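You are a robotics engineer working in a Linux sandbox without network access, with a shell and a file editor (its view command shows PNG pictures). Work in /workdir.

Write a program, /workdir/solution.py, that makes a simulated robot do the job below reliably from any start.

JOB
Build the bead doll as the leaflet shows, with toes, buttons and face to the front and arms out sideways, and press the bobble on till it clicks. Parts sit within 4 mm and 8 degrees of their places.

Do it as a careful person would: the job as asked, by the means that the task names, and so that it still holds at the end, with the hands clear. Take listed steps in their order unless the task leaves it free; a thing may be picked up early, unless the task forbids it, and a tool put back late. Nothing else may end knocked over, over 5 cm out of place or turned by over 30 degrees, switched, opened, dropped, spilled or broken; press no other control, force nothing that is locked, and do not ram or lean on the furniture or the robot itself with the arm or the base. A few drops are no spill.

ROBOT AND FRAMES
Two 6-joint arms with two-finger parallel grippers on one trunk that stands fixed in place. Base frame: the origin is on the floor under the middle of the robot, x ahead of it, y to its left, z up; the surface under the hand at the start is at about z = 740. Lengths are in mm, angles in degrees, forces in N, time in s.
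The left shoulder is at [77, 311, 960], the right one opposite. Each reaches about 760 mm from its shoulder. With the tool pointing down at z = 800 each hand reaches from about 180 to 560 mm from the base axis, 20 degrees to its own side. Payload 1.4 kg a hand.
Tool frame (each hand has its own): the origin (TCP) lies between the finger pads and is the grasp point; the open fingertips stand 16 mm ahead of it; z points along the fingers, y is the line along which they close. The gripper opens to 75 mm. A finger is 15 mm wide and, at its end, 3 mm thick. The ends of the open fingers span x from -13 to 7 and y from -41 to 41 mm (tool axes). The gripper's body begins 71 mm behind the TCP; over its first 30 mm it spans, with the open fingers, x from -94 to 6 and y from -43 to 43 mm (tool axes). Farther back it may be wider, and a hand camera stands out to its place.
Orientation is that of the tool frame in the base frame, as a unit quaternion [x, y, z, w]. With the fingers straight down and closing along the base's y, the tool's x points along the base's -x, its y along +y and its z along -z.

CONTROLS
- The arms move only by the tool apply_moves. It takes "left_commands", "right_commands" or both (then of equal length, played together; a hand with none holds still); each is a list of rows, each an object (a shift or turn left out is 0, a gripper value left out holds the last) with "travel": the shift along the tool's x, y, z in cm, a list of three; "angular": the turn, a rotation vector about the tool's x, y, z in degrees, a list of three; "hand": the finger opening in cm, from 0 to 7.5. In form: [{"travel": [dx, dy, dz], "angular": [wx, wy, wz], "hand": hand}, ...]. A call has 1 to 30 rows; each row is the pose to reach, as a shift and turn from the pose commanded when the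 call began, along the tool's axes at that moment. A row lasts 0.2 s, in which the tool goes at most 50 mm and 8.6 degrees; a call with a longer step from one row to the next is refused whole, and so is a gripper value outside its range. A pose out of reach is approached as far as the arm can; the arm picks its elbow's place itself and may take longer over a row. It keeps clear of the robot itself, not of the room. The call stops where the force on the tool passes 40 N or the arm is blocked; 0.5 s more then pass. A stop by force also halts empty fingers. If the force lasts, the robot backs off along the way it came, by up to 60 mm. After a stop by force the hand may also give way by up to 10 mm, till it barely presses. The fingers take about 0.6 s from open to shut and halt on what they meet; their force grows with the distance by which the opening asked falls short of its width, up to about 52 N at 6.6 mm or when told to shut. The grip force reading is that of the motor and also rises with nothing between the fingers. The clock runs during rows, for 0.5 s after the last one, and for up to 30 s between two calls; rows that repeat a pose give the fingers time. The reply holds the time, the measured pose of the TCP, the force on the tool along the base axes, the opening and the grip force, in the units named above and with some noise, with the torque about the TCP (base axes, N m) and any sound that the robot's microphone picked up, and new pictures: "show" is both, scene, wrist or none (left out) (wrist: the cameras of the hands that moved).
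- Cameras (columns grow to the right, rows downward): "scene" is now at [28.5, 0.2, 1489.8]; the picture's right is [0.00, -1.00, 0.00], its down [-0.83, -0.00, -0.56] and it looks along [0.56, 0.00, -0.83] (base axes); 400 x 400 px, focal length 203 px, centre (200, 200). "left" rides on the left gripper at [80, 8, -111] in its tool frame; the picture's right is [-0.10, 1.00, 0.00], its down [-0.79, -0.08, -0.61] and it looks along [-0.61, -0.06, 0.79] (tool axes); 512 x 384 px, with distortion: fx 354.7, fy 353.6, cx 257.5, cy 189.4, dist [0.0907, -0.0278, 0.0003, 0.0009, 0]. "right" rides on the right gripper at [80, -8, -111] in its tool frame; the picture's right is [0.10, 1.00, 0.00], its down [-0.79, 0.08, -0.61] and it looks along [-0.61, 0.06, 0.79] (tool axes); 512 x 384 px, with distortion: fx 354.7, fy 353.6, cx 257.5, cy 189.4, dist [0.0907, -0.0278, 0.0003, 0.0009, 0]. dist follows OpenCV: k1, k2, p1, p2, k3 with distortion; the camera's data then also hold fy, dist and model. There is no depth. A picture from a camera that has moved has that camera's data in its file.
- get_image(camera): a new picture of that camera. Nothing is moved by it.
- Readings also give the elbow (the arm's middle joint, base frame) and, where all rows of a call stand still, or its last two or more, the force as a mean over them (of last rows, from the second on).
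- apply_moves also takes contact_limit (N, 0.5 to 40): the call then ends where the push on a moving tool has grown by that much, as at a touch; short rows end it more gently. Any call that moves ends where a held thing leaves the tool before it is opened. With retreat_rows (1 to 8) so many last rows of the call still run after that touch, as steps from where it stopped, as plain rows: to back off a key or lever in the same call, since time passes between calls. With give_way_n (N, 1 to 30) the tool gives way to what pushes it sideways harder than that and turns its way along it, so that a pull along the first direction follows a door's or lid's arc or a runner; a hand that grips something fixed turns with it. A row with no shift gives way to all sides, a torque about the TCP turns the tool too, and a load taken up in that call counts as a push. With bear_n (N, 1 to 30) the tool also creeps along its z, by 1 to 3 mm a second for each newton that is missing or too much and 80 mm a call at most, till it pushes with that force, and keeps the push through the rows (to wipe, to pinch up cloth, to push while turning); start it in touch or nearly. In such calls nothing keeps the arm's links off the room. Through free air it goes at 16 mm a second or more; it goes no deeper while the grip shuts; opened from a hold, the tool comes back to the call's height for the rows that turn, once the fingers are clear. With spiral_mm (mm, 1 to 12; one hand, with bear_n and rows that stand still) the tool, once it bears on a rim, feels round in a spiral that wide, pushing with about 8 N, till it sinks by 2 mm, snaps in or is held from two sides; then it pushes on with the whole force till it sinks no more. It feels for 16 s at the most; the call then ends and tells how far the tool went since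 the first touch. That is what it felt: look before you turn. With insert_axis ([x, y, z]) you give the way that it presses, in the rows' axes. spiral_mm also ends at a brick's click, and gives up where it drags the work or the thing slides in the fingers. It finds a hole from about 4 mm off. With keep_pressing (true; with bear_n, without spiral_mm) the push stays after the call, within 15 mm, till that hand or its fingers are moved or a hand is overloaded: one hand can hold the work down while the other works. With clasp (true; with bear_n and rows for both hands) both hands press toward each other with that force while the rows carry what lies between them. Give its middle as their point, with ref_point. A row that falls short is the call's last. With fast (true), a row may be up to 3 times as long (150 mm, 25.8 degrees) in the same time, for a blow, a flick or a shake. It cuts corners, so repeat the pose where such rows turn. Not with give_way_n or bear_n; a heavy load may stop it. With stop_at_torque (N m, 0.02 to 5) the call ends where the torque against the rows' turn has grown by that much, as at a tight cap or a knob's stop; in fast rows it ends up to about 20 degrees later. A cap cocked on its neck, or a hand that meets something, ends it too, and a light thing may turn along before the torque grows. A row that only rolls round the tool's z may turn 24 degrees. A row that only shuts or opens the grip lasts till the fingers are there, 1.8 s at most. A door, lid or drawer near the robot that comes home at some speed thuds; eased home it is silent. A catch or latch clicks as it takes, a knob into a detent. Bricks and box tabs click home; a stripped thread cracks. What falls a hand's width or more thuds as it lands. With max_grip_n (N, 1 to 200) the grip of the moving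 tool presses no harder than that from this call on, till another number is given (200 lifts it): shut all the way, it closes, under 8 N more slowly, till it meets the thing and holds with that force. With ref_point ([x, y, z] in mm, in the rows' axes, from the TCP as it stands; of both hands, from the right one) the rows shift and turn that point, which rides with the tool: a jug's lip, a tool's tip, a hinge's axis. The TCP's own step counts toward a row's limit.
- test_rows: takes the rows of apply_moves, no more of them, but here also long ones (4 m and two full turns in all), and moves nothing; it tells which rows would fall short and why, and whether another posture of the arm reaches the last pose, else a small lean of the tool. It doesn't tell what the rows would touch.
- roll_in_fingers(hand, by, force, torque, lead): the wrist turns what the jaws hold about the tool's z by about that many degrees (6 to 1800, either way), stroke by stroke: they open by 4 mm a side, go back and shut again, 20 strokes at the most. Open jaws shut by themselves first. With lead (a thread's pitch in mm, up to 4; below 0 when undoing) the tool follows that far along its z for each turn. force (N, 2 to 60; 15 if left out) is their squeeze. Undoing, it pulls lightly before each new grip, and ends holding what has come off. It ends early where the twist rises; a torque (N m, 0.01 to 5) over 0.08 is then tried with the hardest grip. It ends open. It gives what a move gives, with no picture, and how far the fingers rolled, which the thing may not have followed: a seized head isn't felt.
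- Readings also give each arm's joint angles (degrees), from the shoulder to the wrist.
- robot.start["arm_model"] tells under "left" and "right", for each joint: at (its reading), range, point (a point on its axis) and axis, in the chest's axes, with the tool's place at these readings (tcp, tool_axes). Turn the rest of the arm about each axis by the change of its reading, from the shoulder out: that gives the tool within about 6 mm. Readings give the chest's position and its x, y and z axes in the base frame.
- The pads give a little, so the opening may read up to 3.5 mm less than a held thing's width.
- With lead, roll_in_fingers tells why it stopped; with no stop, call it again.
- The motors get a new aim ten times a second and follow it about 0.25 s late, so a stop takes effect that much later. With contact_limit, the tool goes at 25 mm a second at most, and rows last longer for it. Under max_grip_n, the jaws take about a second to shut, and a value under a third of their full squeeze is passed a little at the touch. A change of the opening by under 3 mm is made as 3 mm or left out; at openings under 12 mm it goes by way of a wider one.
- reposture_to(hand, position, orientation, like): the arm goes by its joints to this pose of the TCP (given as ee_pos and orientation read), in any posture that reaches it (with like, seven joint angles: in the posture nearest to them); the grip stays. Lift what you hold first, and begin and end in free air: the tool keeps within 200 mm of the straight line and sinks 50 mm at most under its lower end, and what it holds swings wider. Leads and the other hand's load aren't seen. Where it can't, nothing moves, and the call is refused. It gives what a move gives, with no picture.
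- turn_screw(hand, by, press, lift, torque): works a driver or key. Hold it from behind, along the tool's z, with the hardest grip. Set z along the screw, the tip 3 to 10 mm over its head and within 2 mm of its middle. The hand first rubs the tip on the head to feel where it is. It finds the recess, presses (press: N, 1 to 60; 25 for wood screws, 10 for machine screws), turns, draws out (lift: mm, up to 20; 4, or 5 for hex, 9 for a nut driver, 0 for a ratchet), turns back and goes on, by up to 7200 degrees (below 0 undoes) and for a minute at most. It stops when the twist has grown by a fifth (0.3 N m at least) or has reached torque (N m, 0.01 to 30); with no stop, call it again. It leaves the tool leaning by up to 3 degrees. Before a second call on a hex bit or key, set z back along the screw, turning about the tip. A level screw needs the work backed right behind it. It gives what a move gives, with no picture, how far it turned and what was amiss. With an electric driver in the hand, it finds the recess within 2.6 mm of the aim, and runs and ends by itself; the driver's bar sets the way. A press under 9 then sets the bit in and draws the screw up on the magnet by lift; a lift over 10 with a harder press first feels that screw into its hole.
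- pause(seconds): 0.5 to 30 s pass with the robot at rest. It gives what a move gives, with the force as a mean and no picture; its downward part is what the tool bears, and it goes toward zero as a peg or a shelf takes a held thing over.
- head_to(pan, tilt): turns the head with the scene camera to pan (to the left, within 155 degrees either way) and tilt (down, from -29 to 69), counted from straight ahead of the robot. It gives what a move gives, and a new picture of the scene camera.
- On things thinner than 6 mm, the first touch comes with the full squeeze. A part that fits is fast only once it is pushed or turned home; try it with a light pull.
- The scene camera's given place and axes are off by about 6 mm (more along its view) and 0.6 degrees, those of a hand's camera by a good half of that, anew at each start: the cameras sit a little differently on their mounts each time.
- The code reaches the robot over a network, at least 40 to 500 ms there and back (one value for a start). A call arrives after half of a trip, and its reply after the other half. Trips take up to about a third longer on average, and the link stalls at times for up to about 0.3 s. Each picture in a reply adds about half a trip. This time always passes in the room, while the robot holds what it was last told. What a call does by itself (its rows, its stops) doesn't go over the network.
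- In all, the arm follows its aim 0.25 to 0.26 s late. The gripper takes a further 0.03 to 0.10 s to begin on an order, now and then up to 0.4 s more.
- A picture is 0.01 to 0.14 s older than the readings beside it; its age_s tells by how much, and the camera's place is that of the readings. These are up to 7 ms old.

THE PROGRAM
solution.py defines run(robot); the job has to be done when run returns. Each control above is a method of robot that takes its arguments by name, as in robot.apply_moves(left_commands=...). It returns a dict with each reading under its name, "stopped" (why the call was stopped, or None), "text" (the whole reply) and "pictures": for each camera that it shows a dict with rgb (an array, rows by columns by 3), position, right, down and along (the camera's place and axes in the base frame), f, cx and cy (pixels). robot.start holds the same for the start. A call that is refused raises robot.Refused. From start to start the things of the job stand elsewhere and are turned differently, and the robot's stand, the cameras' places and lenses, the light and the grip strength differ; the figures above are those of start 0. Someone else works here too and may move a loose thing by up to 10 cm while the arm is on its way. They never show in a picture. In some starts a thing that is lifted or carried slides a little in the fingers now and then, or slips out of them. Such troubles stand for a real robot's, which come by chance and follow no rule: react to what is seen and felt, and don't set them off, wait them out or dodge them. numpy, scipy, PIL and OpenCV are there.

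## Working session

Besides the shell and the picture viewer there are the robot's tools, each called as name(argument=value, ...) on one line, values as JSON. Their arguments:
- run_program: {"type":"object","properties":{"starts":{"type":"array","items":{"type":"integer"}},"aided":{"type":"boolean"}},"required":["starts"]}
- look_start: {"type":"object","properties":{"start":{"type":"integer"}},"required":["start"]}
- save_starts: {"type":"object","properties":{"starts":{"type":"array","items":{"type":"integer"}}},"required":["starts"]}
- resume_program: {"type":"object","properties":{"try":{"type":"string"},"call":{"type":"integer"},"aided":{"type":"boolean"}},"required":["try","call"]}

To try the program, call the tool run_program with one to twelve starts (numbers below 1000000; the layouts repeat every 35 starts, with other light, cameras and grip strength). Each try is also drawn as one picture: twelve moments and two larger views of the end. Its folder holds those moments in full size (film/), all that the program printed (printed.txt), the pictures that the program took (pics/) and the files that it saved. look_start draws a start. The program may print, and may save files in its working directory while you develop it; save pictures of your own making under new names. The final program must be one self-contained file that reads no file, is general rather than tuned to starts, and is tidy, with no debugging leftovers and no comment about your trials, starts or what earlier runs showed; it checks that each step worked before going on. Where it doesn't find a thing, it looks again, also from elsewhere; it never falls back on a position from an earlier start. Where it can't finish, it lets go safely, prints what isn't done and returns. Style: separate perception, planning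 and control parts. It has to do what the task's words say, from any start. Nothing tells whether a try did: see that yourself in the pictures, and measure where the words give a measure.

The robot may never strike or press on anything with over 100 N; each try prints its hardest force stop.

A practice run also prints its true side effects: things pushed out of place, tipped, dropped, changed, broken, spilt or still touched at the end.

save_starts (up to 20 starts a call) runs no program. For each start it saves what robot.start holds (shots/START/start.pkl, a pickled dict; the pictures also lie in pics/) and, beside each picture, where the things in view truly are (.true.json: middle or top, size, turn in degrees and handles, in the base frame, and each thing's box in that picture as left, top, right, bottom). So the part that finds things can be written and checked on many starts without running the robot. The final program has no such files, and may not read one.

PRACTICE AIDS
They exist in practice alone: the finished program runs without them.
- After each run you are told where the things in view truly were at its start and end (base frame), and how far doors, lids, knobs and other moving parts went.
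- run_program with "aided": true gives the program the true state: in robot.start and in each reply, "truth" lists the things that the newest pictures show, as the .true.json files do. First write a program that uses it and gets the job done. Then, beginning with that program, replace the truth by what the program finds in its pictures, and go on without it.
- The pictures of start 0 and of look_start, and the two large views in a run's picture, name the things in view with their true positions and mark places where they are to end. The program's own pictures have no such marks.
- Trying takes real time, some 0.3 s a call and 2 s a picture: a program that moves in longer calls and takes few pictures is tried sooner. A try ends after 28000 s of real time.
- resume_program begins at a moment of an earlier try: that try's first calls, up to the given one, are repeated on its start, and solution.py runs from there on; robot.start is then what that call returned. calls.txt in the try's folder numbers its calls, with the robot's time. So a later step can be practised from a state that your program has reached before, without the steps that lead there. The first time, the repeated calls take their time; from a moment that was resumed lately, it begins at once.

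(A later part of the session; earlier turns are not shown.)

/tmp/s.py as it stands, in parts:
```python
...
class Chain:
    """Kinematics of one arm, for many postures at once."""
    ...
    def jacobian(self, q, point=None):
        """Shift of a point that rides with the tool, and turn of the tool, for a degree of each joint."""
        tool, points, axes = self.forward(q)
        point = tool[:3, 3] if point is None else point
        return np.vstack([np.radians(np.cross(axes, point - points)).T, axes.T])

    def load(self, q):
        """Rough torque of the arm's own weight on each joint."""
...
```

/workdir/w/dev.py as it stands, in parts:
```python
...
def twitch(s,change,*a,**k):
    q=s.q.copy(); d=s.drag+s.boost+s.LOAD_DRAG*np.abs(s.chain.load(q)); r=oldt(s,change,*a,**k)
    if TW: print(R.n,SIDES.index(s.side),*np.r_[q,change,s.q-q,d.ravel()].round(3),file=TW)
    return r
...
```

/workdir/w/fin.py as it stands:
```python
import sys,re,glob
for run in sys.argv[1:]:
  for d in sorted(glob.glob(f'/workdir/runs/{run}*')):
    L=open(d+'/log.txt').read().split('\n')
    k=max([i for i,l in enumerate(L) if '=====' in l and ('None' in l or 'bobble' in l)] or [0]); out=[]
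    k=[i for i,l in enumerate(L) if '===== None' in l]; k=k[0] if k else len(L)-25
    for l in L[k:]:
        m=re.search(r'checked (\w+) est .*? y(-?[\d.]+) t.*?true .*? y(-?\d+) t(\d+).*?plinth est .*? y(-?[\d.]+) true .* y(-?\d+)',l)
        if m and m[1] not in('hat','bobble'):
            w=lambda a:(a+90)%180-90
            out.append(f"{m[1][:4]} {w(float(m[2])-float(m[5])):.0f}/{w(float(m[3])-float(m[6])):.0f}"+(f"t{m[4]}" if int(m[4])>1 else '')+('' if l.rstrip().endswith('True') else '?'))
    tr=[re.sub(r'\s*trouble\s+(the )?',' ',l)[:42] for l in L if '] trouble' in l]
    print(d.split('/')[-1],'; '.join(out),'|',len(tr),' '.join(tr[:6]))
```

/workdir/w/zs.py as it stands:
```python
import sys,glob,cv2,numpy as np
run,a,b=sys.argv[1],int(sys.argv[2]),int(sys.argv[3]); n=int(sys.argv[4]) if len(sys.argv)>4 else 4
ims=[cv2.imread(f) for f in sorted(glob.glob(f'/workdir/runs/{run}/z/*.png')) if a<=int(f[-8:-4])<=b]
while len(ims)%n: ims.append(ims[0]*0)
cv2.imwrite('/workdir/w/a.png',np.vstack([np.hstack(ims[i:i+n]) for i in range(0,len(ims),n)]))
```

```bash
cd /workdir; python w/fin.py 036 | cut -c1-260; for s in 171 168; do echo == $s; grep -v "look " runs/036_start$s/log.txt | awk '{k=$0; sub(/^\[[0-9]+\]/,"",k); if(!s[k]++) print}' | sed -n '/===== bodice/,$p' | cut -c1-250 | head -40; done
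```

```text
036_start140 shoe 1/1; shoe -1/-1; bodi -2/-1; wig -0/0; head -1/0; arm -2/-2t5; arm -2/-1t5 | 0 
036_start141 bodi -4/-4; shoe 1/1; shoe -1/-1; wig -2/-2; head -1/-1; arm 0/-1t5; arm -1/0t4 | 0 
036_start149 bodi 1/0; shoe 2/0; shoe -0/-1; wig -2/-1; head -0/0; arm 0/0t5; arm 1/1t5 | 0 
036_start151 shoe 2/0; bodi -1/-2; shoe -1/-2; wig -2/-2; head -1/-1; arm -2/-3t5; arm 1/1t5 | 1 [218] stocking is not as it was
036_start153 shoe 2/1; bodi 2/1; shoe 2/1; wig -2/-2; head -3/-2; arm 3/3t5; arm -1/-1t5 | 1 [904] ruff does not go onto its peg
036_start154 bodi 2/2; shoe -0/-1; shoe 5/4; wig -0/0; head -1/-1; arm 3/3t5; arm -2/-1t5 | 2 [268] fingers did not close round the stoc [269] a pose is out of the left arm's reac
036_start157 bodi 0/0; shoe 1/0; shoe 0/0; wig 0/0; head -0/0; arm 4/4t5; arm 4/1t5 | 2 [130] no way was found to move the shoe [175] no way was found to move the shoe
036_start160 bodi 4/3; shoe -0/-1; shoe 3/1; wig -1/-1; head -0/0; arm 2/-1t5; arm 3/2t5 | 0 
036_start164 bodi 2/2; shoe 1/0; shoe -0/-1; wig -0/0; head -1/0; arm -1/-3t5; arm 2/3t5 | 3 [92] shoe is not as it was [645] right hand is held up [745] arm binds on its post
036_start168  | 14 [88] shoe is not as it was [630] right hand is held up [630] a pose is out of the right arm's rea [630] there is no way to put the arm aside [630] there is no way to put the arm aside [630] there is no way to put the arm aside
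036_start171  | 15 [208] stocking is not as it was [513] left arm was stopped: stopped in row [513] bodice has slipped out of the finger [588] right hand is held up [623] no way was found to move the bodice [625] no way was found to move the bodice
036_start173 bodi 1/0; shoe -1/-1; shoe 1/1; wig -1/-1; head -2/-1; arm 0/-2t5; arm 2/1t5 | 0 
== 171
[452] ===== bodice cpu 128 wall 1240 pics 108 mem 264
[452] plan bodice est [ 379.9 -180.   739.8] y-177.0 t0.1 | true [ 380. -182.  740.] y-177 t0 | right w30.8 h-37p50>h85p50 cost 2.7 drop 0.0 to [457.4  76.8 871.2]
[467] before closing bodice est [ 379.9 -180.   739.9] y-177.0 t0.1 | true [ 380. -182.  740.] y-177 t0
[469] closed bodice est [ 379.3 -180.5  739.6] y176.9 t0.6 | true [ 380. -182.  740.] y177 t0 | w30.7 inhand [19.  -0.1 26.5]
[469] plan bodice est [ 379.3 -180.5  739.6] y176.9 t0.6 | true [ 380. -182.  740.] y177 t0 | w30.7 inhand [19.  -0.1 26.5] | right w30.8 h-37p50>h56p51 cost 7.9 drop 0.0 to [410. -65. 740.]
[473] lifted bodice est [ 379.3 -180.5  774.7] y177.6 t1.1 | true [ 379. -182.  775.] y177 t1 | w30.7 inhand [18.9 -0.1 27. ]
[473] plan bodice est [ 379.3 -180.5  774.7] y177.6 t1.1 | true [ 379. -182.  775.] y177 t1 | w30.7 inhand [18.9 -0.1 27. ] | right w30.8 h-36p50>h56p51 cost 7.9 drop 0.0 to [410. -65. 740.]
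[475] hover bodice est [405.9 -70.2 773.3] y-91.1 t0.9 | true [407. -72. 773.] y-91 t1 | plinth est [456.9  76.6] y-54.7 true [459.0, 75.0] y-55 t0 | w30.7 inhand [19.  -0.1 26.4]
[482] lowered bodice est [410.  -65.4 741.7] y-90.5 t0.4 | true [410. -67. 742.] y-90 t1 | plinth est [456.9  76.6] y-54.7 true [459.0, 75.0] y-55 t0 | w30.7 inhand [19.  -0.1 26.4]
[488] released bodice est [411.  -66.4 740. ] y-90.8 t0.0 | true [412. -68. 740.] y-91 t0 | plinth est [456.8  76.7] y-54.8 true [459.0, 75.0] y-55 t0
[493] plan bodice est [410.8 -66.3 740. ] y-90.8 t0.0 | true [412. -68. 740.] y-91 t0 | left w30.8 h-71p45>h-35p45 cost 1.2 drop 0.0 to [457.4  76.8 871.1]
[505] before closing bodice est [410.8 -66.4 740. ] y-90.7 t0.1 | true [412. -68. 740.] y-91 t0
[507] closed bodice est [410.4 -66.4 740.1] y-92.6 t0.5 | true [411. -69. 740.] y-93 t1 | w29.4 inhand [18.5  0.3 28.3]
[507] plan bodice est [410.4 -66.4 740.1] y-92.6 t0.5 | true [411. -69. 740.] y-93 t1 | w29.4 inhand [18.5  0.3 28.3] | left w30.8 h-71p44>h-33p45 cost 0.6 drop 0.0 to [457.4  76.8 871.1]
[511] lifted bodice est [408.7 -65.3 774.3] y-92.4 t0.9 | true [410. -67. 774.] y-93 t0 | w29.4 inhand [18.5  0.2 28.1]
[511] plan bodice est [408.7 -65.3 774.3] y-92.4 t0.9 | true [410. -67. 774.] y-93 t0 | w29.4 inhand [18.5  0.2 28.1] | left w30.8 h-71p44>h-33p45 cost 0.6 drop 0.0 to [457.4  76.8 871.1]
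[513] trouble  the left arm was stopped: stopped in row 9 (left hand): the held thing left the tool; the commanded pose is now the measured one
[513] trouble  the bodice has slipped out of the fingers
[513] search  {'bodice': 1} [array([445.7, -12. , 757.5])]
[519] found bodice est [ 454.9 -168.5  753.7] y-99.0 t88.9 unfaced | true [468.0, -177.0, 755.0] y60 t90
[527] search  {'bobble': 1} [array([ 467.4, -132.3,  749. ])]
[533] found bobble est [ 425.3 -158.9  740.2] y-0.0 t0.0 | true [425.0, -161.0, 750.0] y139 t116
[533] plan bodice est [ 452.9 -166.   754.5] y79.3 t89.9 | true [468.0, -177.0, 755.0] y60 t90 None
[533] plan bobble est [ 425.3 -158.9  740.2] y-0.0 t0.0 | true [425.0, -161.0, 750.0] y139 t116 | right w19.4 h-30p30>h80p30 cost 1.1 drop 0.0 to [320. 115. 740.]
[572] before closing bobble est [ 425.2 -159.2  740.3] y0.0 t0.0 | true [425.0, -161.0, 750.0] y139 t116
[574] closed bobble est [ 425.6 -160.   741.2] y-0.1 t0.0 | true [425.0, -162.0, 751.0] y142 t123 | w18.7 inhand [ 4.4  0.1 16.4]
[579] lifted bobble est [ 426.6 -160.9  775.8] y0.3 t1.7 | true [426.0, -162.0, 785.0] y142 t122 | w18.7 inhand [ 4.3  0.1 16.4]
[579] plan bobble est [ 426.6 -160.9  775.8] y0.3 t1.7 | true [426.0, -162.0, 785.0] y142 t122 | w18.7 inhand [ 4.3  0.1 16.4] | right w19.4 h-29p32>h61p30 cost 2.9 drop 2.0 to [320. 115. 740.]
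[581] hover bobble est [315.8 104.  767.9] y89.2 t1.7 | true [317.0, 103.0, 777.0] y-129 t123 | plinth est [457.1  77.1] y-54.8 true [459.0, 75.0] y-55 t0 | w18.7 inhand [ 4.6  0.1 16.2]
[588] held up bobble est [316.  107.2 749. ] y89.7 t0.2 | true [317.0, 103.0, 777.0] y-129 t123 | w18.7 inhand [ 4.6  0.1 16.2]
[588] trouble  the right hand is held up
[596] lifted bobble est [313.8 104.4 781.2] y90.3 t0.1 | true [316.0, 104.0, 790.0] y-128 t122 | w18.7 inhand [ 4.9  0.1 15.8]
[596] plan bobble est [313.8 104.4 781.2] y90.3 t0.1 | true [316.0, 104.0, 790.0] y-128 t122 | w18.7 inhand [ 4.9  0.1 15.8] | right w19.4 h62p30>h-9p30 cost 2.9 drop 2.0 to [380. -50. 740.]
[598] hover bobble est [373.4 -56.  770.5] y20.2 t1.4 | true [375.0, -57.0, 779.0] y162 t123 | plinth est [457.1  77.1] y-54.8 true [459.0, 75.0] y-55 t0 | w18.7 inhand [ 5.2  0.1 15.3]
[612] lowered bobble est [379.2 -49.6 742.8] y20.4 t0.4 | true [382.0, -54.0, 751.0] y162 t122 | plinth est [457.1  77.1] y-54.8 true [459.0, 75.0] y-55 t0 | w18.7 inhand [ 5.2  0.1 15.2]
[620] released bobble est [381.7 -51.7 740. ] y19.9 t0.0 | true [382.0, -53.0, 750.0] y161 t116 | plinth est [457.1  77.1] y-54.8 true [459.0, 75.0] y-55 t0
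[623] plan bodice est [ 452.9 -166.   754.4] y79.5 t90.1 | true [468.0, -177.0, 755.0] y60 t90 None
[623] trouble  no way was found to move the bodice
[625] plan bodice est [ 452.9 -166.   754.4] y79.5 t90.0 | true [468.0, -177.0, 755.0] y60 t90 None
[639] plan bodice est [ 452.8 -166.   754.4] y79.5 t90.0 | true [468.0, -177.0, 755.0] y60 t90 None
== 168
[469] ===== bodice cpu 127 wall 1329 pics 118 mem 261
[469] plan bodice est [ 372.2 -116.8  740. ] y-107.1 t0.1 | true [ 374. -107.  740.] y-107 t0 | left w30.8 h-77p45>h-9p45 cost 1.2 drop 0.0 to [483.1  75.1 871.1]
[484] before closing bodice est [ 372.2 -116.8  740. ] y-107.1 t0.1 | true [ 374. -107.  740.] y-107 t0
[486] closed bodice est [ 371.9 -117.   740.6] y-97.1 t1.0 | true [ 374. -109.  740.] y-97 t1 | w29.4 inhand [16.8  0.4 28.9]
[486] plan bodice est [ 371.9 -117.   740.6] y-97.1 t1.0 | true [ 374. -109.  740.] y-97 t1 | w29.4 inhand [16.8  0.4 28.9] | left w30.8 h-78p44>h-20p45 cost 0.6 drop 0.0 to [483.1  75.1 871.1]
[490] lifted bodice est [ 371.5 -115.2  773. ] y-96.8 t0.8 | true [ 373. -107.  773.] y-97 t1 | w29.2 inhand [16.6  0.4 29.1]
[490] plan bodice est [ 371.5 -115.2  773. ] y-96.8 t0.8 | true [ 373. -107.  773.] y-97 t1 | w29.2 inhand [16.6  0.4 29.1] | left w30.8 h-77p44>h-20p46 cost 0.6 drop 0.0 to [483.2  75.1 871.1]
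[492] hover bodice est [ 478.    74.7 1005.6] y-40.4 t0.3 | true [ 479.   84. 1005.] y-41 t1 | plinth est [484.4  75.1] y-39.5 true [484.0, 85.0] y-39 t0 | w29.2 inhand [16.6  0.2 29.2]
[501] aligned bodice est [482.1  75.6 984.5] y-39.6 t0.6 | true [484.  85. 984.] y-40 t0 | plinth est [484.1  75.3] y-39.5 true [484.0, 85.0] y-39 t0 | w29.2 inhand [16.5  0.1 29.3]
[506] entered bodice est [482.8  76.  972.3] y-39.5 t0.5 | true [484.  85. 972.] y-40 t0 | w29.2 inhand [16.4  0.1 29.7] [ 0.1  0.4 -9.6]
[524] lowered bodice est [482.8  75.8 874.7] y-39.2 t1.1 | true [483.  85. 873.] y-40 t1 | plinth est [483.9  75.3] y-39.5 true [484.0, 85.0] y-39 t0 | w29.2 inhand [16.6  0.2 29.3]
[531] released bodice est [483.5  75.3 871. ] y-39.6 t0.5 | true [484.  85. 871.] y-39 t0 | plinth est [484.2  75.3] y-39.5 true [484.0, 85.0] y-39 t0
[534] checked bodice est [483.5  75.3 871. ] y-39.9 t0.1 | true [484.  85. 871.] y-39 t0 | plinth est [484.1  75.4] y-39.5 true [484.0, 85.0] y-39 t0 True
[534] ===== arm cpu 135 wall 1512 pics 132 mem 261
[534] ===== arm cpu 152 wall 1533 pics 132 mem 261
[534] plan arm est [636.5 -57.4 791.6] y45.4 t1.0 | true [637.  -47.  791.4] y45 t1 | left w19.2 h5p58>h-97p59 cost 12.9 drop 0.0 to [301.4 -16.4 966.4] taker w8.4 h84p72
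[551] before closing arm est [636.5 -57.4 791.6] y45.5 t1.0 | true [637.  -47.  791.4] y45 t1
[553] closed arm est [636.2 -57.5 791.5] y46.3 t1.3 | true [637.  -47.  792.4] y45 t1 | w18.9 inhand [ 7.   0.  15.2]
[553] plan arm est [636.2 -57.5 791.5] y46.3 t1.3 | true [637.  -47.  792.4] y45 t1 | w18.9 inhand [ 7.   0.  15.2] | left w19.2 h5p57>h-95p47 cost 11.6 drop 0.0 to [346.1 111.6 961.3] taker w8.4 h85p83
[556] eased rest est [618.4 -75.7 739.9] y44.7 t0.1 | true [620. -65. 740.] y-135 t0 -0.14463674795933912
[563] lifted arm est [635.2 -57.8 826.6] y45.1 t1.6 | true [637.  -47.  827.4] y45 t2 | w18.9 inhand [ 7.3  0.1 14.7]
[563] plan arm est [635.2 -57.8 826.6] y45.1 t1.6 | true [637.  -47.  827.4] y45 t2 | w18.9 inhand [ 7.3  0.1 14.7] | left w19.2 h5p57>h-94p48 cost 11.6 drop 0.0 to [346.1 111.6 961.3] taker w8.4 h85p83
[581] before closing arm est [347.1 112.  962.1] y-50.1 t40.3 | true [360.0, 117.0, 955.0] y-56 t40 | w18.9 inhand [ 6.8  0.1 15.5]
[583] closed arm est [347.1 111.8 962.2] y-49.9 t40.4 | true [360.0, 117.0, 955.0] y-56 t40 | w6.7 inhand [-25.    9.6  19.5]
[595] handed over arm est [347.  111.7 962.3] y-49.9 t39.9 | true [360.0, 118.0, 956.0] y-58 t39 | w6.7 inhand [-24.9   9.6  19.4]
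[595] plan arm est [347.  111.7 962.3] y-49.9 t39.9 | true [360.0, 118.0, 956.0] y-58 t39 | w6.7 inhand [-24.9   9.6  19.4] | right w8.4 h85p85>h101p73 cost 5.1 drop 0.0 to [504.2  57.9 890.8]
[597] hover arm est [504.9  57.3 920.4] y-40.4 t1.6 | true [506.   70.  920.4] y-45 t2 | plinth est [484.3  75.4] y-39.5 true [484.0, 85.0] y-39 t0 | w6.7 inhand [-24.9   9.5  19.2]
[613] aligned arm est [503.7  57.5 906.1] y-39.6 t0.8 | true [505.9  66.9 907.4] y-44 t0 | plinth est [484.5  75.2] y-39.5 true [484.0, 85.0] y-39 t0 | w6.7 inhand [-26.1   8.6  20.8]
[623] entered arm est [505.   56.8 889.7] y-39.7 t1.0 | true [502.4  67.3 891.4] y-39 t1 | w6.7 inhand [-25.4   8.7  20.7] [ -7.8  21.4 -15.2]
[630] trouble  the right hand is held up
[630] trouble  a pose is out of the right arm's reach
[630] plan arm est [496.4  55.1 903.4] y-39.1 t3.3 | true [502.4  67.3 891.4] y-39 t1 | w6.7 inhand [-25.4   8.7  20.7] None
[630] trouble  there is no way to put the arm aside
[633] UNDONE ['bodice', 'arm', 'ruff', 'head', 'wig', 'hat', 'bobble']
[633] END cpu 207 wall 1932 pics 150
```

```bash
cd /workdir; awk '{n=substr($1,2)+0; if(n>594 && n<631) print}' runs/036_start168/log.txt | grep look | cut -c1-200; sed -n 596,631p runs/036_start168/moves.txt | cut -c1-100; python w/zs.py 036_start168 595 631 4
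```

```text
[595]    look right arm.63 
[597]    look right skir.58 bodi.71 flou.89 sash.69 arm.59 
[600]    look left skir.91 wig.94 bodi.86 flou.82 sash.83 rest.77 arm.67 arm.81 
[603]    look right skir.74 bodi.64 flou.91 sash.68 arm.63 
[604]    look left skir.88 wig.92 bodi.84 flou.80 sash.82 rest.74 arm.68 arm.77 
[623]    look left skir.91 wig.94 bodi.88 flou.84 sash.85 rest.77 arm.72 arm.67 
596 apply_moves right 22 {} [516.1, 45.6, 913.4] [1.3, 0.4, -0.2] 6.7 48.2 None {"right joints allow
597 apply_moves right 1 {'show': 'wrist'} [516.1, 45.6, 913.5] [0.7, 0.6, 0.1] 6.7 48.0 None {'left_
598 apply_moves right 5 {} [516.4, 45.8, 904.3] [-0.4, 0.9, -1.0] 6.7 48.1 None {"right joints allow
599 apply_moves left 18 {} [361.2, 41.8, 1011.0] [-0.8, 1.2, -0.6] 75.0 0.0 None {"left joints allow
600 apply_moves left 1 {'show': 'wrist'} [361.2, 41.8, 1011.1] [0.3, 0.0, -0.1] 75.0 0.0 None {'left
601 apply_moves right 4 {} [516.5, 44.5, 896.6] [0.8, -0.4, -0.2] 6.7 47.7 None {"right joints allow
602 apply_moves right 4 {} [516.1, 44.2, 899.7] [-1.8, -1.0, -0.4] 6.7 48.1 None {"right joints allo
603 apply_moves right 1 {'show': 'wrist'} [515.8, 44.0, 899.6] [-2.3, -0.5, -0.6] 6.7 47.0 None {'le
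604 apply_moves left 1 {'show': 'wrist'} [361.3, 41.5, 1011.5] [-0.3, 0.1, -0.4] 75.0 0.0 None {'lef
605 apply_moves right 14 {} [519.9, 46.8, 893.0] [-1.3, -0.6, 0.4] 6.7 47.4 None {"right joints allo
606 apply_moves right 4 {} [521.9, 47.8, 907.7] [2.3, 0.4, -0.5] 6.7 47.3 None {"right joints allow 
607 apply_moves right 6 {} [516.8, 46.0, 885.6] [-0.7, -0.7, -0.7] 6.7 48.1 None {"right joints allo
608 apply_moves right 7 {} [521.6, 48.3, 904.0] [-3.9, -0.9, 0.8] 6.7 48.2 None {"right joints allow
609 apply_moves right 5 {} [520.1, 46.5, 893.2] [3.3, 0.7, 0.1] 6.7 47.4 None {"right joints allow a
610 apply_moves right 4 {} [518.8, 46.7, 891.6] [3.0, 0.1, -1.6] 6.7 47.8 None {"right joints allow 
611 apply_moves right 4 {} [520.9, 48.1, 899.4] [0.8, -0.5, 0.0] 6.7 47.5 None {"right joints allow 
612 apply_moves right 3 {} [518.2, 46.5, 896.6] [2.0, -0.6, -0.3] 6.7 47.7 None {"right joints allow
613 apply_moves right 3 {} [519.7, 47.2, 895.5] [-3.5, -0.4, 0.0] 6.7 47.6 None {"right joints allow
614 apply_moves right 4 {} [519.9, 46.7, 892.0] [-2.7, 0.4, 0.0] 6.7 48.3 None {"right joints allow 
615 apply_moves right 4 {} [519.7, 47.1, 882.7] [-2.0, -0.8, -0.5] 6.7 47.6 None {"right joints allo
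616 apply_moves right 4 {} [523.2, 48.8, 904.7] [-4.5, -0.1, 0.3] 6.7 47.4 None {"right joints allow
617 apply_moves right 8 {} [520.0, 47.4, 884.9] [-1.5, -0.5, 0.1] 6.7 48.1 None {"right joints allow
618 apply_moves right 4 {} [519.5, 47.5, 890.4] [1.1, 0.0, -0.6] 6.7 47.8 None {"right joints allow 
619 apply_moves right 4 {} [519.3, 47.1, 881.8] [-1.4, -0.4, 0.1] 6.7 48.3 None {"right joints allow
620 apply_moves right 4 {} [521.2, 48.4, 889.0] [1.5, 0.2, 0.2] 6.7 47.6 None {"right joints allow a
621 apply_moves right 4 {} [518.3, 46.8, 871.6] [4.5, 1.1, -0.6] 6.7 47.6 None {"right joints allow 
622 apply_moves right 7 {} [521.8, 47.7, 883.4] [0.8, 0.3, 0.0] 6.7 47.2 None {"right joints allow a
623 apply_moves left 1 {'show': 'wrist'} [361.7, 40.7, 1012.7] [-0.4, -0.2, 0.4] 75.0 0.1 None {'lef
624 apply_moves right 6 {} [523.0, 48.1, 890.4] [0.0, 0.1, -0.2] 6.7 48.1 None {"right joints allow 
625 apply_moves right 7 {} [519.4, 46.2, 898.6] [3.4, 0.5, -1.3] 6.7 47.4 None {"right joints allow 
626 apply_moves right 4 {} [517.5, 45.3, 895.2] [2.6, 0.7, -1.4] 6.7 48.6 None {"right joints allow 
627 apply_moves right 5 {} [515.6, 44.7, 889.4] [3.0, 1.1, -1.3] 6.7 47.9 None {"right joints allow 
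628 apply_moves right 7 {} [512.2, 43.2, 895.7] [-8.4, -2.3, 1.3] 6.7 47.6 None {"right joints allow
629 apply_moves right 6 {} [512.5, 42.6, 896.1] [-6.7, -3.4, -0.2] 6.7 47.4 None {"right joints allo
630 apply_moves right 6 {} [512.2, 46.1, 894.7] [2.9, 0.0, 2.4] 6.7 47.8 None {"right joints allow a
631 apply_moves left 18 {} [232.2, 472.3, 1031.6] [-0.1, -0.2, 0.0] 75.0 0.0 None {"left joints allo
```

View /workdir/w/a.png

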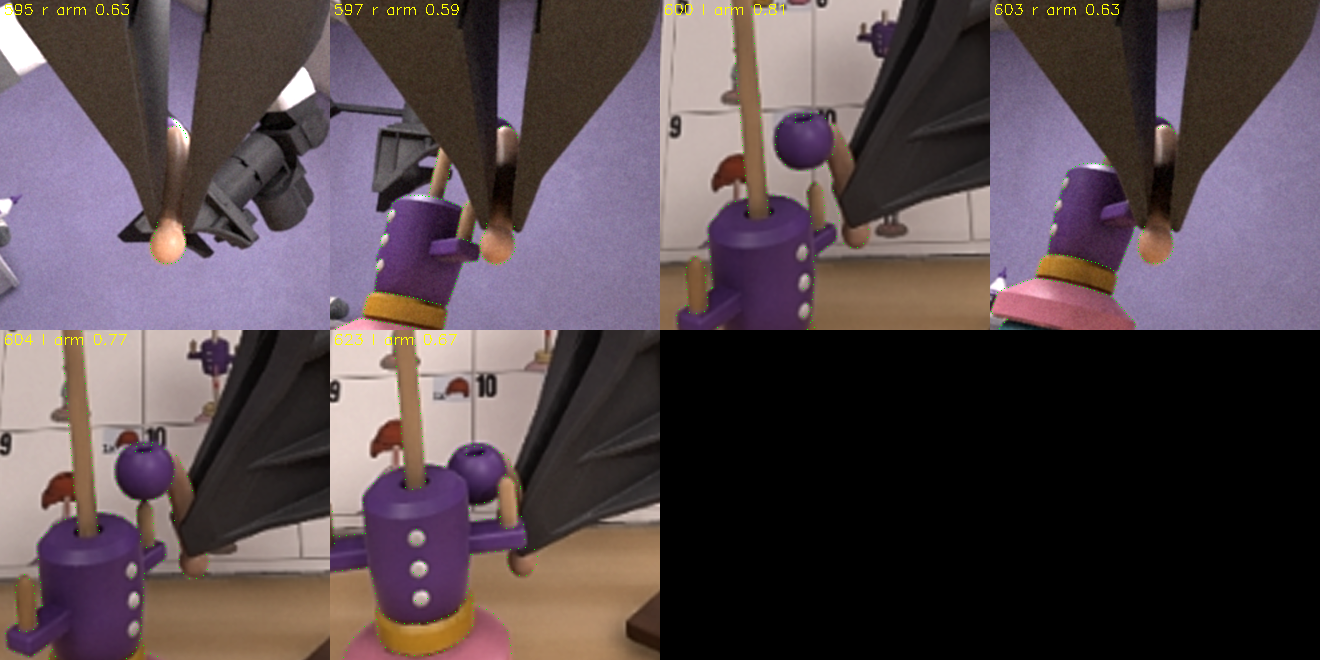

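```bash
cd /workdir; python - <<'E'
import pickle,numpy as np
np.set_printoptions(precision=2,suppress=True,linewidth=220)
T={int(l.split()[0]):np.array(l.split()[2:],float) for l in open('runs/036_start168/twitch.txt')}
f=open('runs/036_start168/replies.pkl','rb')
while True:
    try: n,name,r=pickle.load(f)
    except EOFError: break
    if n==1: pass
    if 596<=n<=630 and n in T: t=T[n]; print(n,np.array(r['right_joint angles'])[[0,1,3,4,5,6]],'want',t[6:12],'got',t[12:18],'OUT' if 'reach' in r['text'] else '')
st=pickle.load(open('shots/28/start.pkl','rb')); print(st['arm_model']['right']['range'])
E
```

```text
598 [ 22.9  51.2  69.7  20.   21.5 -57.3] want [ 0.    0.89  0.    0.   -0.63 -2.69] got [-0.01  1.06  0.04  0.01 -0.39 -2.79] 
601 [ 22.5  52.5  69.8  19.5  19.9 -58.8] want [-0.43  0.97  0.   -0.58 -1.91 -1.57] got [-0.38  1.24  0.03 -0.54 -1.59 -1.52] 
602 [ 22.5  52.4  68.8  21.5  19.9 -60.1] want [ 0.    0.   -1.14  1.89  0.   -1.06] got [ 0.01 -0.06 -0.95  2.03 -0.   -1.29] 
605 [ 22.4  71.3  29.9  64.8  17.9 -83.5] want [  0.    18.57 -39.16  43.49  -1.95 -23.74] got [ -0.05  18.91 -38.9   43.1   -2.   -23.29] 
606 [ 22.5  69.6  30.3  64.4  17.8 -83.7] want [ 0.   -0.38  0.    0.   -0.27 -0.21] got [ 0.01 -1.71  0.37 -0.45 -0.08 -0.23] 
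607 [ 22.5  69.6  35.2  61.2  17.6 -82.6] want [ 0.    0.    2.24 -1.5   0.    0.62] got [-0.01 -0.02  4.92 -3.16 -0.23  1.12] 
608 [ 22.5  69.1  32.3  62.6  17.5 -83.3] want [ 0.    0.   -2.47  1.27  0.   -0.35] got [ 0.02 -0.46 -2.92  1.35 -0.06 -0.71] 
609 [ 22.4  69.6  33.3  62.2  18.  -83. ] want [ 0.    0.    1.26 -0.58  0.27  0.53] got [-0.03  0.5   1.02 -0.37  0.48  0.3 ] 
610 [ 22.4  69.7  33.5  62.2  17.7 -83. ] want [ 0.   -0.33  0.    0.   -0.38  0.  ] got [ 0.02  0.12  0.23  0.02 -0.31  0.01] 
611 [ 22.5  69.3  32.8  62.1  17.7 -83. ] want [ 0.    0.   -1.21  0.68  0.    0.  ] got [ 0.05 -0.44 -0.7  -0.08 -0.01  0.  ] 
612 [ 22.5  69.7  32.2  63.7  18.  -83.1] want [0.   0.   0.   0.55 0.46 0.  ] got [ 0.    0.43 -0.59  1.6   0.29 -0.09] 
613 [ 22.5  69.4  33.2  62.3  18.  -83.1] want [ 0.    0.    0.   -0.69  0.    0.  ] got [ 0.01 -0.32  0.99 -1.41 -0.01 -0.01] 
614 [ 22.4  69.9  32.9  62.7  17.9 -83.9] want [ 0.    0.33  0.    0.    0.   -0.36] got [-0.07  0.54 -0.31  0.36 -0.08 -0.8 ] 
615 [ 22.4  70.4  34.3  60.7  17.6 -83.1] want [ 0.    0.52  0.   -0.58 -0.41  0.39] got [-0.01  0.44  1.42 -1.93 -0.32  0.81] 
616 [ 22.4  69.   32.6  61.7  17.4 -83.1] want [ 0.   -0.55  0.    0.   -0.18  0.19] got [-0.01 -1.41 -1.76  0.92 -0.19 -0.03] 
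617 [ 22.4  70.9  32.9  62.   17.4 -84. ] want [ 0.    1.68  0.    0.69  0.   -0.51] got [-0.    1.9   0.34  0.36  0.   -0.88] 
618 [ 22.4  70.7  31.9  63.2  17.4 -83.9] want [ 0.   -0.38  0.    0.    0.    0.56] got [ 0.03 -0.14 -1.    1.16  0.03  0.09] 
619 [ 22.4  70.9  33.6  61.6  17.4 -83.9] want [ 0.    0.6   0.   -0.51  0.    0.  ] got [-0.03  0.14  1.67 -1.59 -0.03  0.01] 
620 [ 22.5  70.9  32.   62.3  17.4 -83.9] want [ 0.   -0.33  0.   -0.3   0.    0.47] got [ 0.05  0.03 -1.58  0.71  0.01 -0.  ] 
621 [ 22.5  72.9  31.3  63.2  17.8 -83.9] want [0.   0.33 0.   0.35 0.21 0.  ] got [ 0.03  2.05 -0.68  0.9   0.41  0.  ] 
622 [ 22.5  71.7  31.4  62.5  17.8 -83.9] want [ 0.   -1.45  0.    0.    0.    0.  ] got [-0.05 -1.25  0.09 -0.68 -0.01  0.  ] 
624 [ 22.4  71.3  30.7  63.1  17.8 -83.9] want [ 0.    0.   -2.2   2.33  0.   -0.13] got [-0.02 -0.38 -0.75  0.52 -0.   -0.01] 
625 [ 22.5  71.1  28.9  66.3  18.1 -84.2] want [ 0.    0.   -3.07  4.35  0.24 -0.62] got [ 0.02 -0.22 -1.77  3.25  0.31 -0.3 ] 
626 [ 22.4  72.5  26.8  68.5  18.1 -84.8] want [ 0.    0.   -0.89  0.75  0.   -0.18] got [-0.02  1.36 -2.1   2.23 -0.03 -0.59] 
627 [ 22.5  74.5  23.8  71.   18.1 -85.1] want [ 0.    0.   -1.56  0.58  0.   -0.2 ] got [ 0.03  2.04 -2.98  2.5   0.03 -0.31] 
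628 [ 22.4  73.6  24.2  72.5  17.8 -85.8] want [ 0.    0.   -2.78  1.01  0.   -0.62] got [-0.06 -0.88  0.41  1.5  -0.31 -0.69] 
629 [ 22.3  74.9  21.6  74.3  17.8 -86. ] want [ 0.    0.   -1.17 -1.96  0.    0.38] got [-0.07  1.25 -2.63  1.79 -0.01 -0.21] 
630 [ 22.3  74.5  23.9  71.7  15.7 -85.2] want [ 0.    0.   -0.88 -2.24 -0.32  0.2 ] got [ 0.01 -0.36  2.29 -2.64 -2.08  0.8 ] 
[[-148.0, 173.0], [-88.0, 118.0], [0.0, 0.0], [2.0, 175.0], [-88.0, 88.0], [2.0, 178.0], [-118.0, 118.0]]
```

```bash
cd /workdir; export OMP_NUM_THREADS=1 OPENBLAS_NUM_THREADS=1; cat > w/cond.py <<'E'
import sys,glob,pickle; sys.path.insert(0,'/workdir/src')
from control import *
np.set_printoptions(precision=2,suppress=True,linewidth=200)
st=pickle.load(open('/workdir/shots/0/start.pkl','rb')); C=[Chain(st,s) for s in SIDES]
D=np.vstack([np.loadtxt(f) for f in glob.glob('/workdir/runs/03[56]*/twitch.txt')])
D=D[np.abs(D[:,8:14]).max(1)<3]
q,want,got=D[:,2:8],D[:,8:14],D[:,14:20]
err=np.zeros(len(D)); sv=np.zeros(len(D))
for i in range(len(D)):
    J=C[int(D[i,1])].jacobian(q[i]); err[i]=np.linalg.norm((J@(got[i]-want[i]))[:3])
    sv[i]=np.linalg.svd(J*np.array([1,1,1,8.7,8.7,8.7])[:,None],compute_uv=False)[-1]
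bend=q[:,2]-13.75; sw=np.minimum(q[:,4],180-q[:,4])
np.savez('/workdir/w/cond.npz',q=q,want=want,got=got,err=err,sv=sv)
print(len(D))
bs=[0,15,20,25,30,40,60,90,180]; ss=[0,15,20,25,30,40,60,91]
print('bend\\swing',ss)
for a,b in zip(bs,bs[1:]):
    print(f'{a:3d}',*[ (lambda m: f'{m.sum():5d}:{np.sqrt((err[m]**2).mean()):4.1f}' if m.sum()>3 else ' '*10)((bend>=a)&(bend<b)&(sw>=c)&(sw<d)) for c,d in zip(ss,ss[1:])])
e=[0,.1,.15,.2,.25,.3,.35,.4,.5,.6,.8,1,3]
for a,b in zip(e,e[1:]):
    m=(sv>=a)&(sv<b)
    if m.any(): print(a,m.sum(),np.sqrt((err[m]**2).mean()).round(1),np.median(err[m]).round(1),np.median(np.sin(np.radians(bend[m]))*np.sin(np.radians(sw[m]))).round(2))
E
python w/cond.py
```

```text
12471
bend\swing [0, 15, 20, 25, 30, 40, 60, 91]
  0                6: 9.6                                                41:17.4
 15               18: 6.2                                      7: 4.3    54: 4.4
 20                                                           16: 3.2    35: 4.3
 25                                                13: 2.6    93: 3.1    95: 2.7
 30               27: 2.9     4: 1.7     7: 1.3    29: 2.8   346: 3.0   230: 2.3
 40                4: 2.1    50: 2.5    24: 2.3    74: 1.9   441: 2.3  1735: 2.0
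 60               20: 1.0     7: 2.1    32: 1.6    87: 1.6   771: 1.7  4416: 1.7
 90                          11: 2.0    27: 1.6    55: 1.9   838: 1.4  2854: 1.4
0.1 3 26.9 27.2 0.08
0.15 5 22.7 19.3 0.1
0.2 10 19.3 18.2 0.13
0.25 9 16.3 13.8 0.16
0.3 12 11.6 7.8 0.19
0.35 11 8.8 4.7 0.09
0.4 30 6.6 4.2 0.24
0.5 68 3.5 1.9 0.3
0.6 231 3.1 1.8 0.35
0.8 501 2.7 1.7 0.42
1 11591 1.7 1.0 0.88
```

```bash
cd /workdir; sed -n 92,208p src/shapes.py; cat w/flip2.py; sed -n 1,45p w/fake.py
```

```text
def part_shapes():
    both = (-1, 1)
    petals = np.radians(np.arange(30, 390, 60))
    return {
        "plinth": [Solid("walnut", lathe([(54.8, 0), (54.8, 8.1)], sides=48)),
                   Solid("walnut", lathe([(50.1, 8.1), (50.1, 14.4), (48.7, 15.2)], sides=48)),
                   *[peg(2.9, 15.2, 85, 15 * s) for s in both]],
        "rest": [Solid("walnut", block((-64.3, -24.4, 0), (64.3, 24.4, 9))),
                 *[Solid("beech", lathe([(4.45, 9), (4.45, 51.4)], (26 * s, 0, 0), 16)) for s in both],
                 *[peg(2.6, 51.4, 65, 26 * s) for s in both]],
        "shoe": [Solid("red", lathe([(10.2, 0), (10.2, 12.7), (8.7, 14.1)])),
                 Solid("red", ball((9.5, 12.2, 7.4), (0, -17.5, 3.8), low=-0.5)), hole(14.1, 3.6),
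                 spot("yellow", (2.8, 2.8, 1.5), 18.4, 0, 11.7)],
        "stocking": [Solid("white", lathe([(9, 0), (9, 34.4), (8.4, 35)], sides=24)), hole(35), hole(0),
                     *[Solid("black", lathe([(9.1, z), (9.1, z + 3.4)], sides=24)) for z in (3.3, 11.3, 19.3, 27.3)]],
        "skirt": [Solid("teal", lathe([(28.75, 0), (28.75, 11.3), (19.9, 39), (16.7, 39.9)])), peg(2.9, 39.9, 175),
                  Solid("white", lathe([(29.05, 3.2), (29.05, 7.2)])),
                  *[spot("white", (2, 1.2, 2), 24.9 - 1.1 * np.cos(a), face + 11.3 * np.sin(a), 24 + 4.9 * np.cos(a))
                    for a in petals for face in (0, 180)]],
        "flounce": [Solid("pink", lathe([(24.85, 0), (24.85, 7.5), (15.2, 14.3), (11.4, 14.6)])), hole(14.6, 4)],
        "sash": [Solid("yellow", lathe([(14.2, 0), (14.2, 6.8), (12.7, 8.2)])), hole(8.2)],
        "bodice": [Solid("purple", lathe([(13.1, 0), (15.25, 14.6), (15.4, 32.3), (12.7, 35.2)])),
                   Solid("purple", block((-31, -4.45, 13.8), (31, 4.45, 19.3))), hole(35.2),
                   *[peg(2.6, 19.3, 34.1, 27 * s) for s in both],
                   *[spot("white", 2.1, r, 0, z) for r, z in ((14, 8.8), (15, 17.7), (15, 26.6))]],
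        "arm": [Solid("purple", ball(9.6, (0, 0, 7.4), -0.77, 0.77)), hole(14.8, 3.2), hole(0, 3.2),
                limb((11.1, 0, 5.3), (16.5, 0, -6.5), 4.2), limb((16.5, 0, -6.5), (20.5, 0, -30.8), 4.2),
                Solid("limb", ball(5.3, (20.6, 0, -32.5), sides=16, rings=7))],
        "ruff": [Solid("white", lathe([(18.9, 0), (20.6, 4.7), (19.2, 6.9)])), hole(6.9)],
        "head": [Solid("skin", ball(19, (0, 0, 15.8), -0.83, 0.84, 32, 13)), hole(31.7),
                 *[spot("black", (1.7, 1.3, 2.2), 18.4, 19 * s, 17.2) for s in both],
                 *[spot("rose", 1.9, 18.3, 32 * s, 12) for s in both], spot("red", (3, 1.2, 1.3), 17.6, 0, 9.3)],
        "wig": [Solid("auburn", lathe([(22.4, 18.2), (18.9, 27), (11.8, 33.3)])),
                Solid("auburn", lathe([(24, 0), (22.4, 18.2)], sides=22, arc=(-24, 204))), hole(33.3),
                Solid("hollow", block((-18.5, -10.3, -0.3), (18.5, -9.6, 18))),
                *[Solid("auburn", ball((2.7, 2.7, 9.6), (20.4 * s, -11.7, 9.1), sides=12, rings=7)) for s in both]],
        "hat": [Solid("green", lathe([(27, 0), (27, 1.8), (14.5, 4)])),
                Solid("green", lathe([(14.5, 1.8), (14.5, 13.3), (12.4, 15.5)])),
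                Solid("yellow", lathe([(15.1, 2), (15.1, 7.5)])), hole(15.5)],
        "bobble": [Solid("red", ball(9.7, (0, 0, 8.5), -0.875, 0.995, 32, 13))],
    }


SHAPES = part_shapes()

# How many there are of each kind, the paints of its bulk, and the turn after which it looks the same again
# (0: any). Kinds that are easily told apart come first.
Kind = namedtuple("Kind", "count paints period")
KINDS = {
    "skirt": Kind(1, ("teal",), 180), "hat": Kind(1, ("green", "yellow"), 0), "wig": Kind(1, ("auburn",), 360),
    "bodice": Kind(1, ("purple",), 360), "plinth": Kind(1, ("walnut",), 180), "flounce": Kind(1, ("pink",), 0),
    "sash": Kind(1, ("yellow",), 0), "shoe": Kind(2, ("red",), 360), "bobble": Kind(1, ("red",), 0),
    "ruff": Kind(1, ("white",), 0), "stocking": Kind(2, ("white", "black"), 0), "head": Kind(1, ("skin",), 360),
    "rest": Kind(1, ("walnut",), 180), "arm": Kind(2, ("purple", "limb"), 360),
}
MARKED = ("plinth", "skirt", "bodice", "head", "wig")
SHAPED = ("wig", "bodice", "shoe", "rest", "arm")
# Parts that may turn unnoticed: the radius up to which they are round, how far they may have turned, how far they
# may have swung between the pads, and the agreement of the rest with a picture under which that is suspected.
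Core = namedtuple("Core", "radius turn swing suspect")
CORES = {"arm": Core(10.0, 48, 48, -1.5), "shoe": Core(10.6, 180, 12, -1.5), "bodice": Core(16.0, 84, 48, -1.5),
         "wig": Core(8.0, 36, 48, 5.0), "head": Core(19.0, 12, 0, -1.5)}
UPSIDE_DOWN_HEAD = pose(31.7 * Z, turn(Y, 180.0))
YAWS = np.arange(0.0, 360.0, 4.0)
POST = 51.4
STAND = Solid("black", block((-100, -450, 0), (162, 450, 856)))


@lru_cache(None)
def bulk(kind):
    return [solid for solid in SHAPES[kind] if PAINT_NAMES[solid.paint] in KINDS[kind].paints and not solid.mark]


@lru_cache(None)
def plain(kind):
    """What can be fitted of a part while it is not known which way it faces."""
    return bulk(kind) if kind in ("plinth", "skirt") else [solid for solid in SHAPES[kind] if not solid.mark]


@lru_cache(None)
def middle_of(kind):
    return np.average([solid.centre for solid in bulk(kind)], axis=0,
                      weights=[ConvexHull(solid.corners).volume for solid in bulk(kind)])


@lru_cache(None)
def attitudes(kind):
    """The poses in which a part rests on a table at the origin, the usual one first."""
    found = [pose(Z * POST, turn(Y, 2.0)) if kind == "arm" else pose()]
    if kind in ("plinth", "rest", "bobble"):
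        return found
    planes = ConvexHull(np.vstack([solid.corners for solid in SHAPES[kind] if not solid.mark])).equations
    heights = -(planes[:, :3] @ middle_of(kind) + planes[:, 3])
    feet = middle_of(kind) + heights[:, None] * planes[:, :3]
    stable = (feet @ planes[:, :3].T + planes[:, 3]).max(1) < 0.1
    for plane in planes[stable][np.argsort(heights[stable])]:
        ups = np.array([place[2, :3] for place in found])
        if kind in SHAPED:
            apart = np.arccos(np.clip(ups @ -plane[:3], -1, 1))
        else:
            apart = np.abs(np.arccos(ups[:, 2]) - np.arccos(np.clip(-plane[2], -1, 1)))
        if apart.min() > 0.75 and -plane[3] < 50:
            axes = Rotation.align_vectors([Z], [-plane[:3]])[0].as_matrix()
            found.append(pose(-plane[3] * Z - axes @ middle_of(kind) * [1, 1, 0], axes))
    return found[:2] if kind == "stocking" else found


@lru_cache(None)
def skin_points(kind):
    spacing = 7.0 if kind in ("plinth", "rest") else 3.5
    points = np.vstack([solid.skin(spacing if solid.radius > 45 else 3.5) for solid in SHAPES[kind] if not solid.mark])
    return points[np.sort(np.unique(np.round(points / 3.0), axis=0, return_index=True)[1])]


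# The hand, in the tool's frame. A finger is given by sections: z, x from, x to, y from, y to.
from armdbg import *
import re
run='030_start0'
def looks(lo,hi):
    return [int(m[1]) for l in open(f'/workdir/runs/{run}/log.txt') for m in [re.match(r'\[(\d+)\]\s+look',l)] if m and lo<=int(m[1])<=hi]
for lo,hi,P in ((918,940,upright((365,-109,740),120)),(965,988,upright((365,-110,740),90))):
    votes=None
    for c in looks(lo,hi):
        B,S=replay(run,c,763); W=B.world; b=W.of_kind('head')[0]; b.forget()
        W.put(b,P,spread_of(3,.2,.2,.1))
        if votes is not None: b.votes,b.flipped_votes=votes
        B.scene.take_in([S])
        print(c,b in S.fits,round(b.votes.max(),1),round(b.flipped_votes.max(),1),b.faced,b.fallen,round(yaw_of(b.place)),round(tilt_of(b.place)))
        votes=b.votes,b.flipped_votes
        if b.fallen:
            m=B.doll.plan(b,B.hands.parking); print(m and (m.cost,hp(b.place@m.grasp.grip),hp(m.place@m.grasp.grip),tilt_of(m.place),bool(m.taker))); break
for c in (1015,1018,1045,1094):
    B,S=replay('030_start14',c,1045); W=B.world; b=W.of_kind('wig')[0]; B.scene.take_in([S]); print(c,b in S.fits,yaw_of(b.place))
"""Dry run of the job logic: perfect arms, no pictures."""
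import sys; sys.path.insert(0,'/workdir/w')
import dev
from plan import setup,hp
from job import *
import hands as H, control, time, traceback, pickle
class Rob:
    class Refused(Exception): pass
def send(s,postures,opening=None,**o):
    s.calls=getattr(s,'calls',0)+1
    if opening is not None:
        s.opening=opening
        if opening==0: s.opening=Fake.width-1
    return ''
def follow(s,way,stride=40.,opening=None,**o):
    s.q=s.aim=np.array(way[-1]); return send(s,way,opening)
def resync(s): s.aim=s.q.copy()
control.Arm.resynchronise=resync; control.Arm.send=send; control.Arm.follow=follow
class S:
    def __init__(s,W,side): s.fits={b:None for b in W.bodies}; s.camera=W.arms[side].camera()
def look(s,side,*a,**k): s.sync(); s.looks=getattr(s,'looks',0)+1; return S(s.world,side)
H.Hands.look=look
oldv=H.Hands.view
def view(s,*a,**k):
    r=oldv(s,*a,**k)
    if r is None: Fake.log.append('noview')
    return r
H.Hands.view=view

def press(s,*a): s.heard+='snap'
control.Arm.press=press
oldf=Builder.fetch
class Fake(Builder):
    def fetch(s,body,grasp): Fake.width=grasp.width; return oldf(s,body,grasp)
    def note(s,word,body=None,*more):
        if word=='plan' and more[0]:
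            m=more[0]; g=m.grasp
            if body.holder and (body.aloft): Fake.log.append(f"{body.kind[:4]}:{g.side[0].upper()}{'l'*int(g.width<9)}"+(f"={m.taker.side[0].upper()}{'l'*int(m.taker.width<9)}({m.cost:.0f})" if m.taker else '' if m.stop.peg else '*'))
        elif word=='plan': Fake.log.append(body.kind+':NONE')
        elif word=='trouble': Fake.log.append('!'+str(more[0]))
        if VERB: print(word,body and body.kind,more if word!='plan' else '')
VERB=False
def make(n):
    W,park=setup(n); R=Rob(); R.start=pickle.load(open(f'/workdir/shots/{n}/start.pkl','rb')); B=Fake(R)
    B.world=B.hands.world=B.scene.world=W
```

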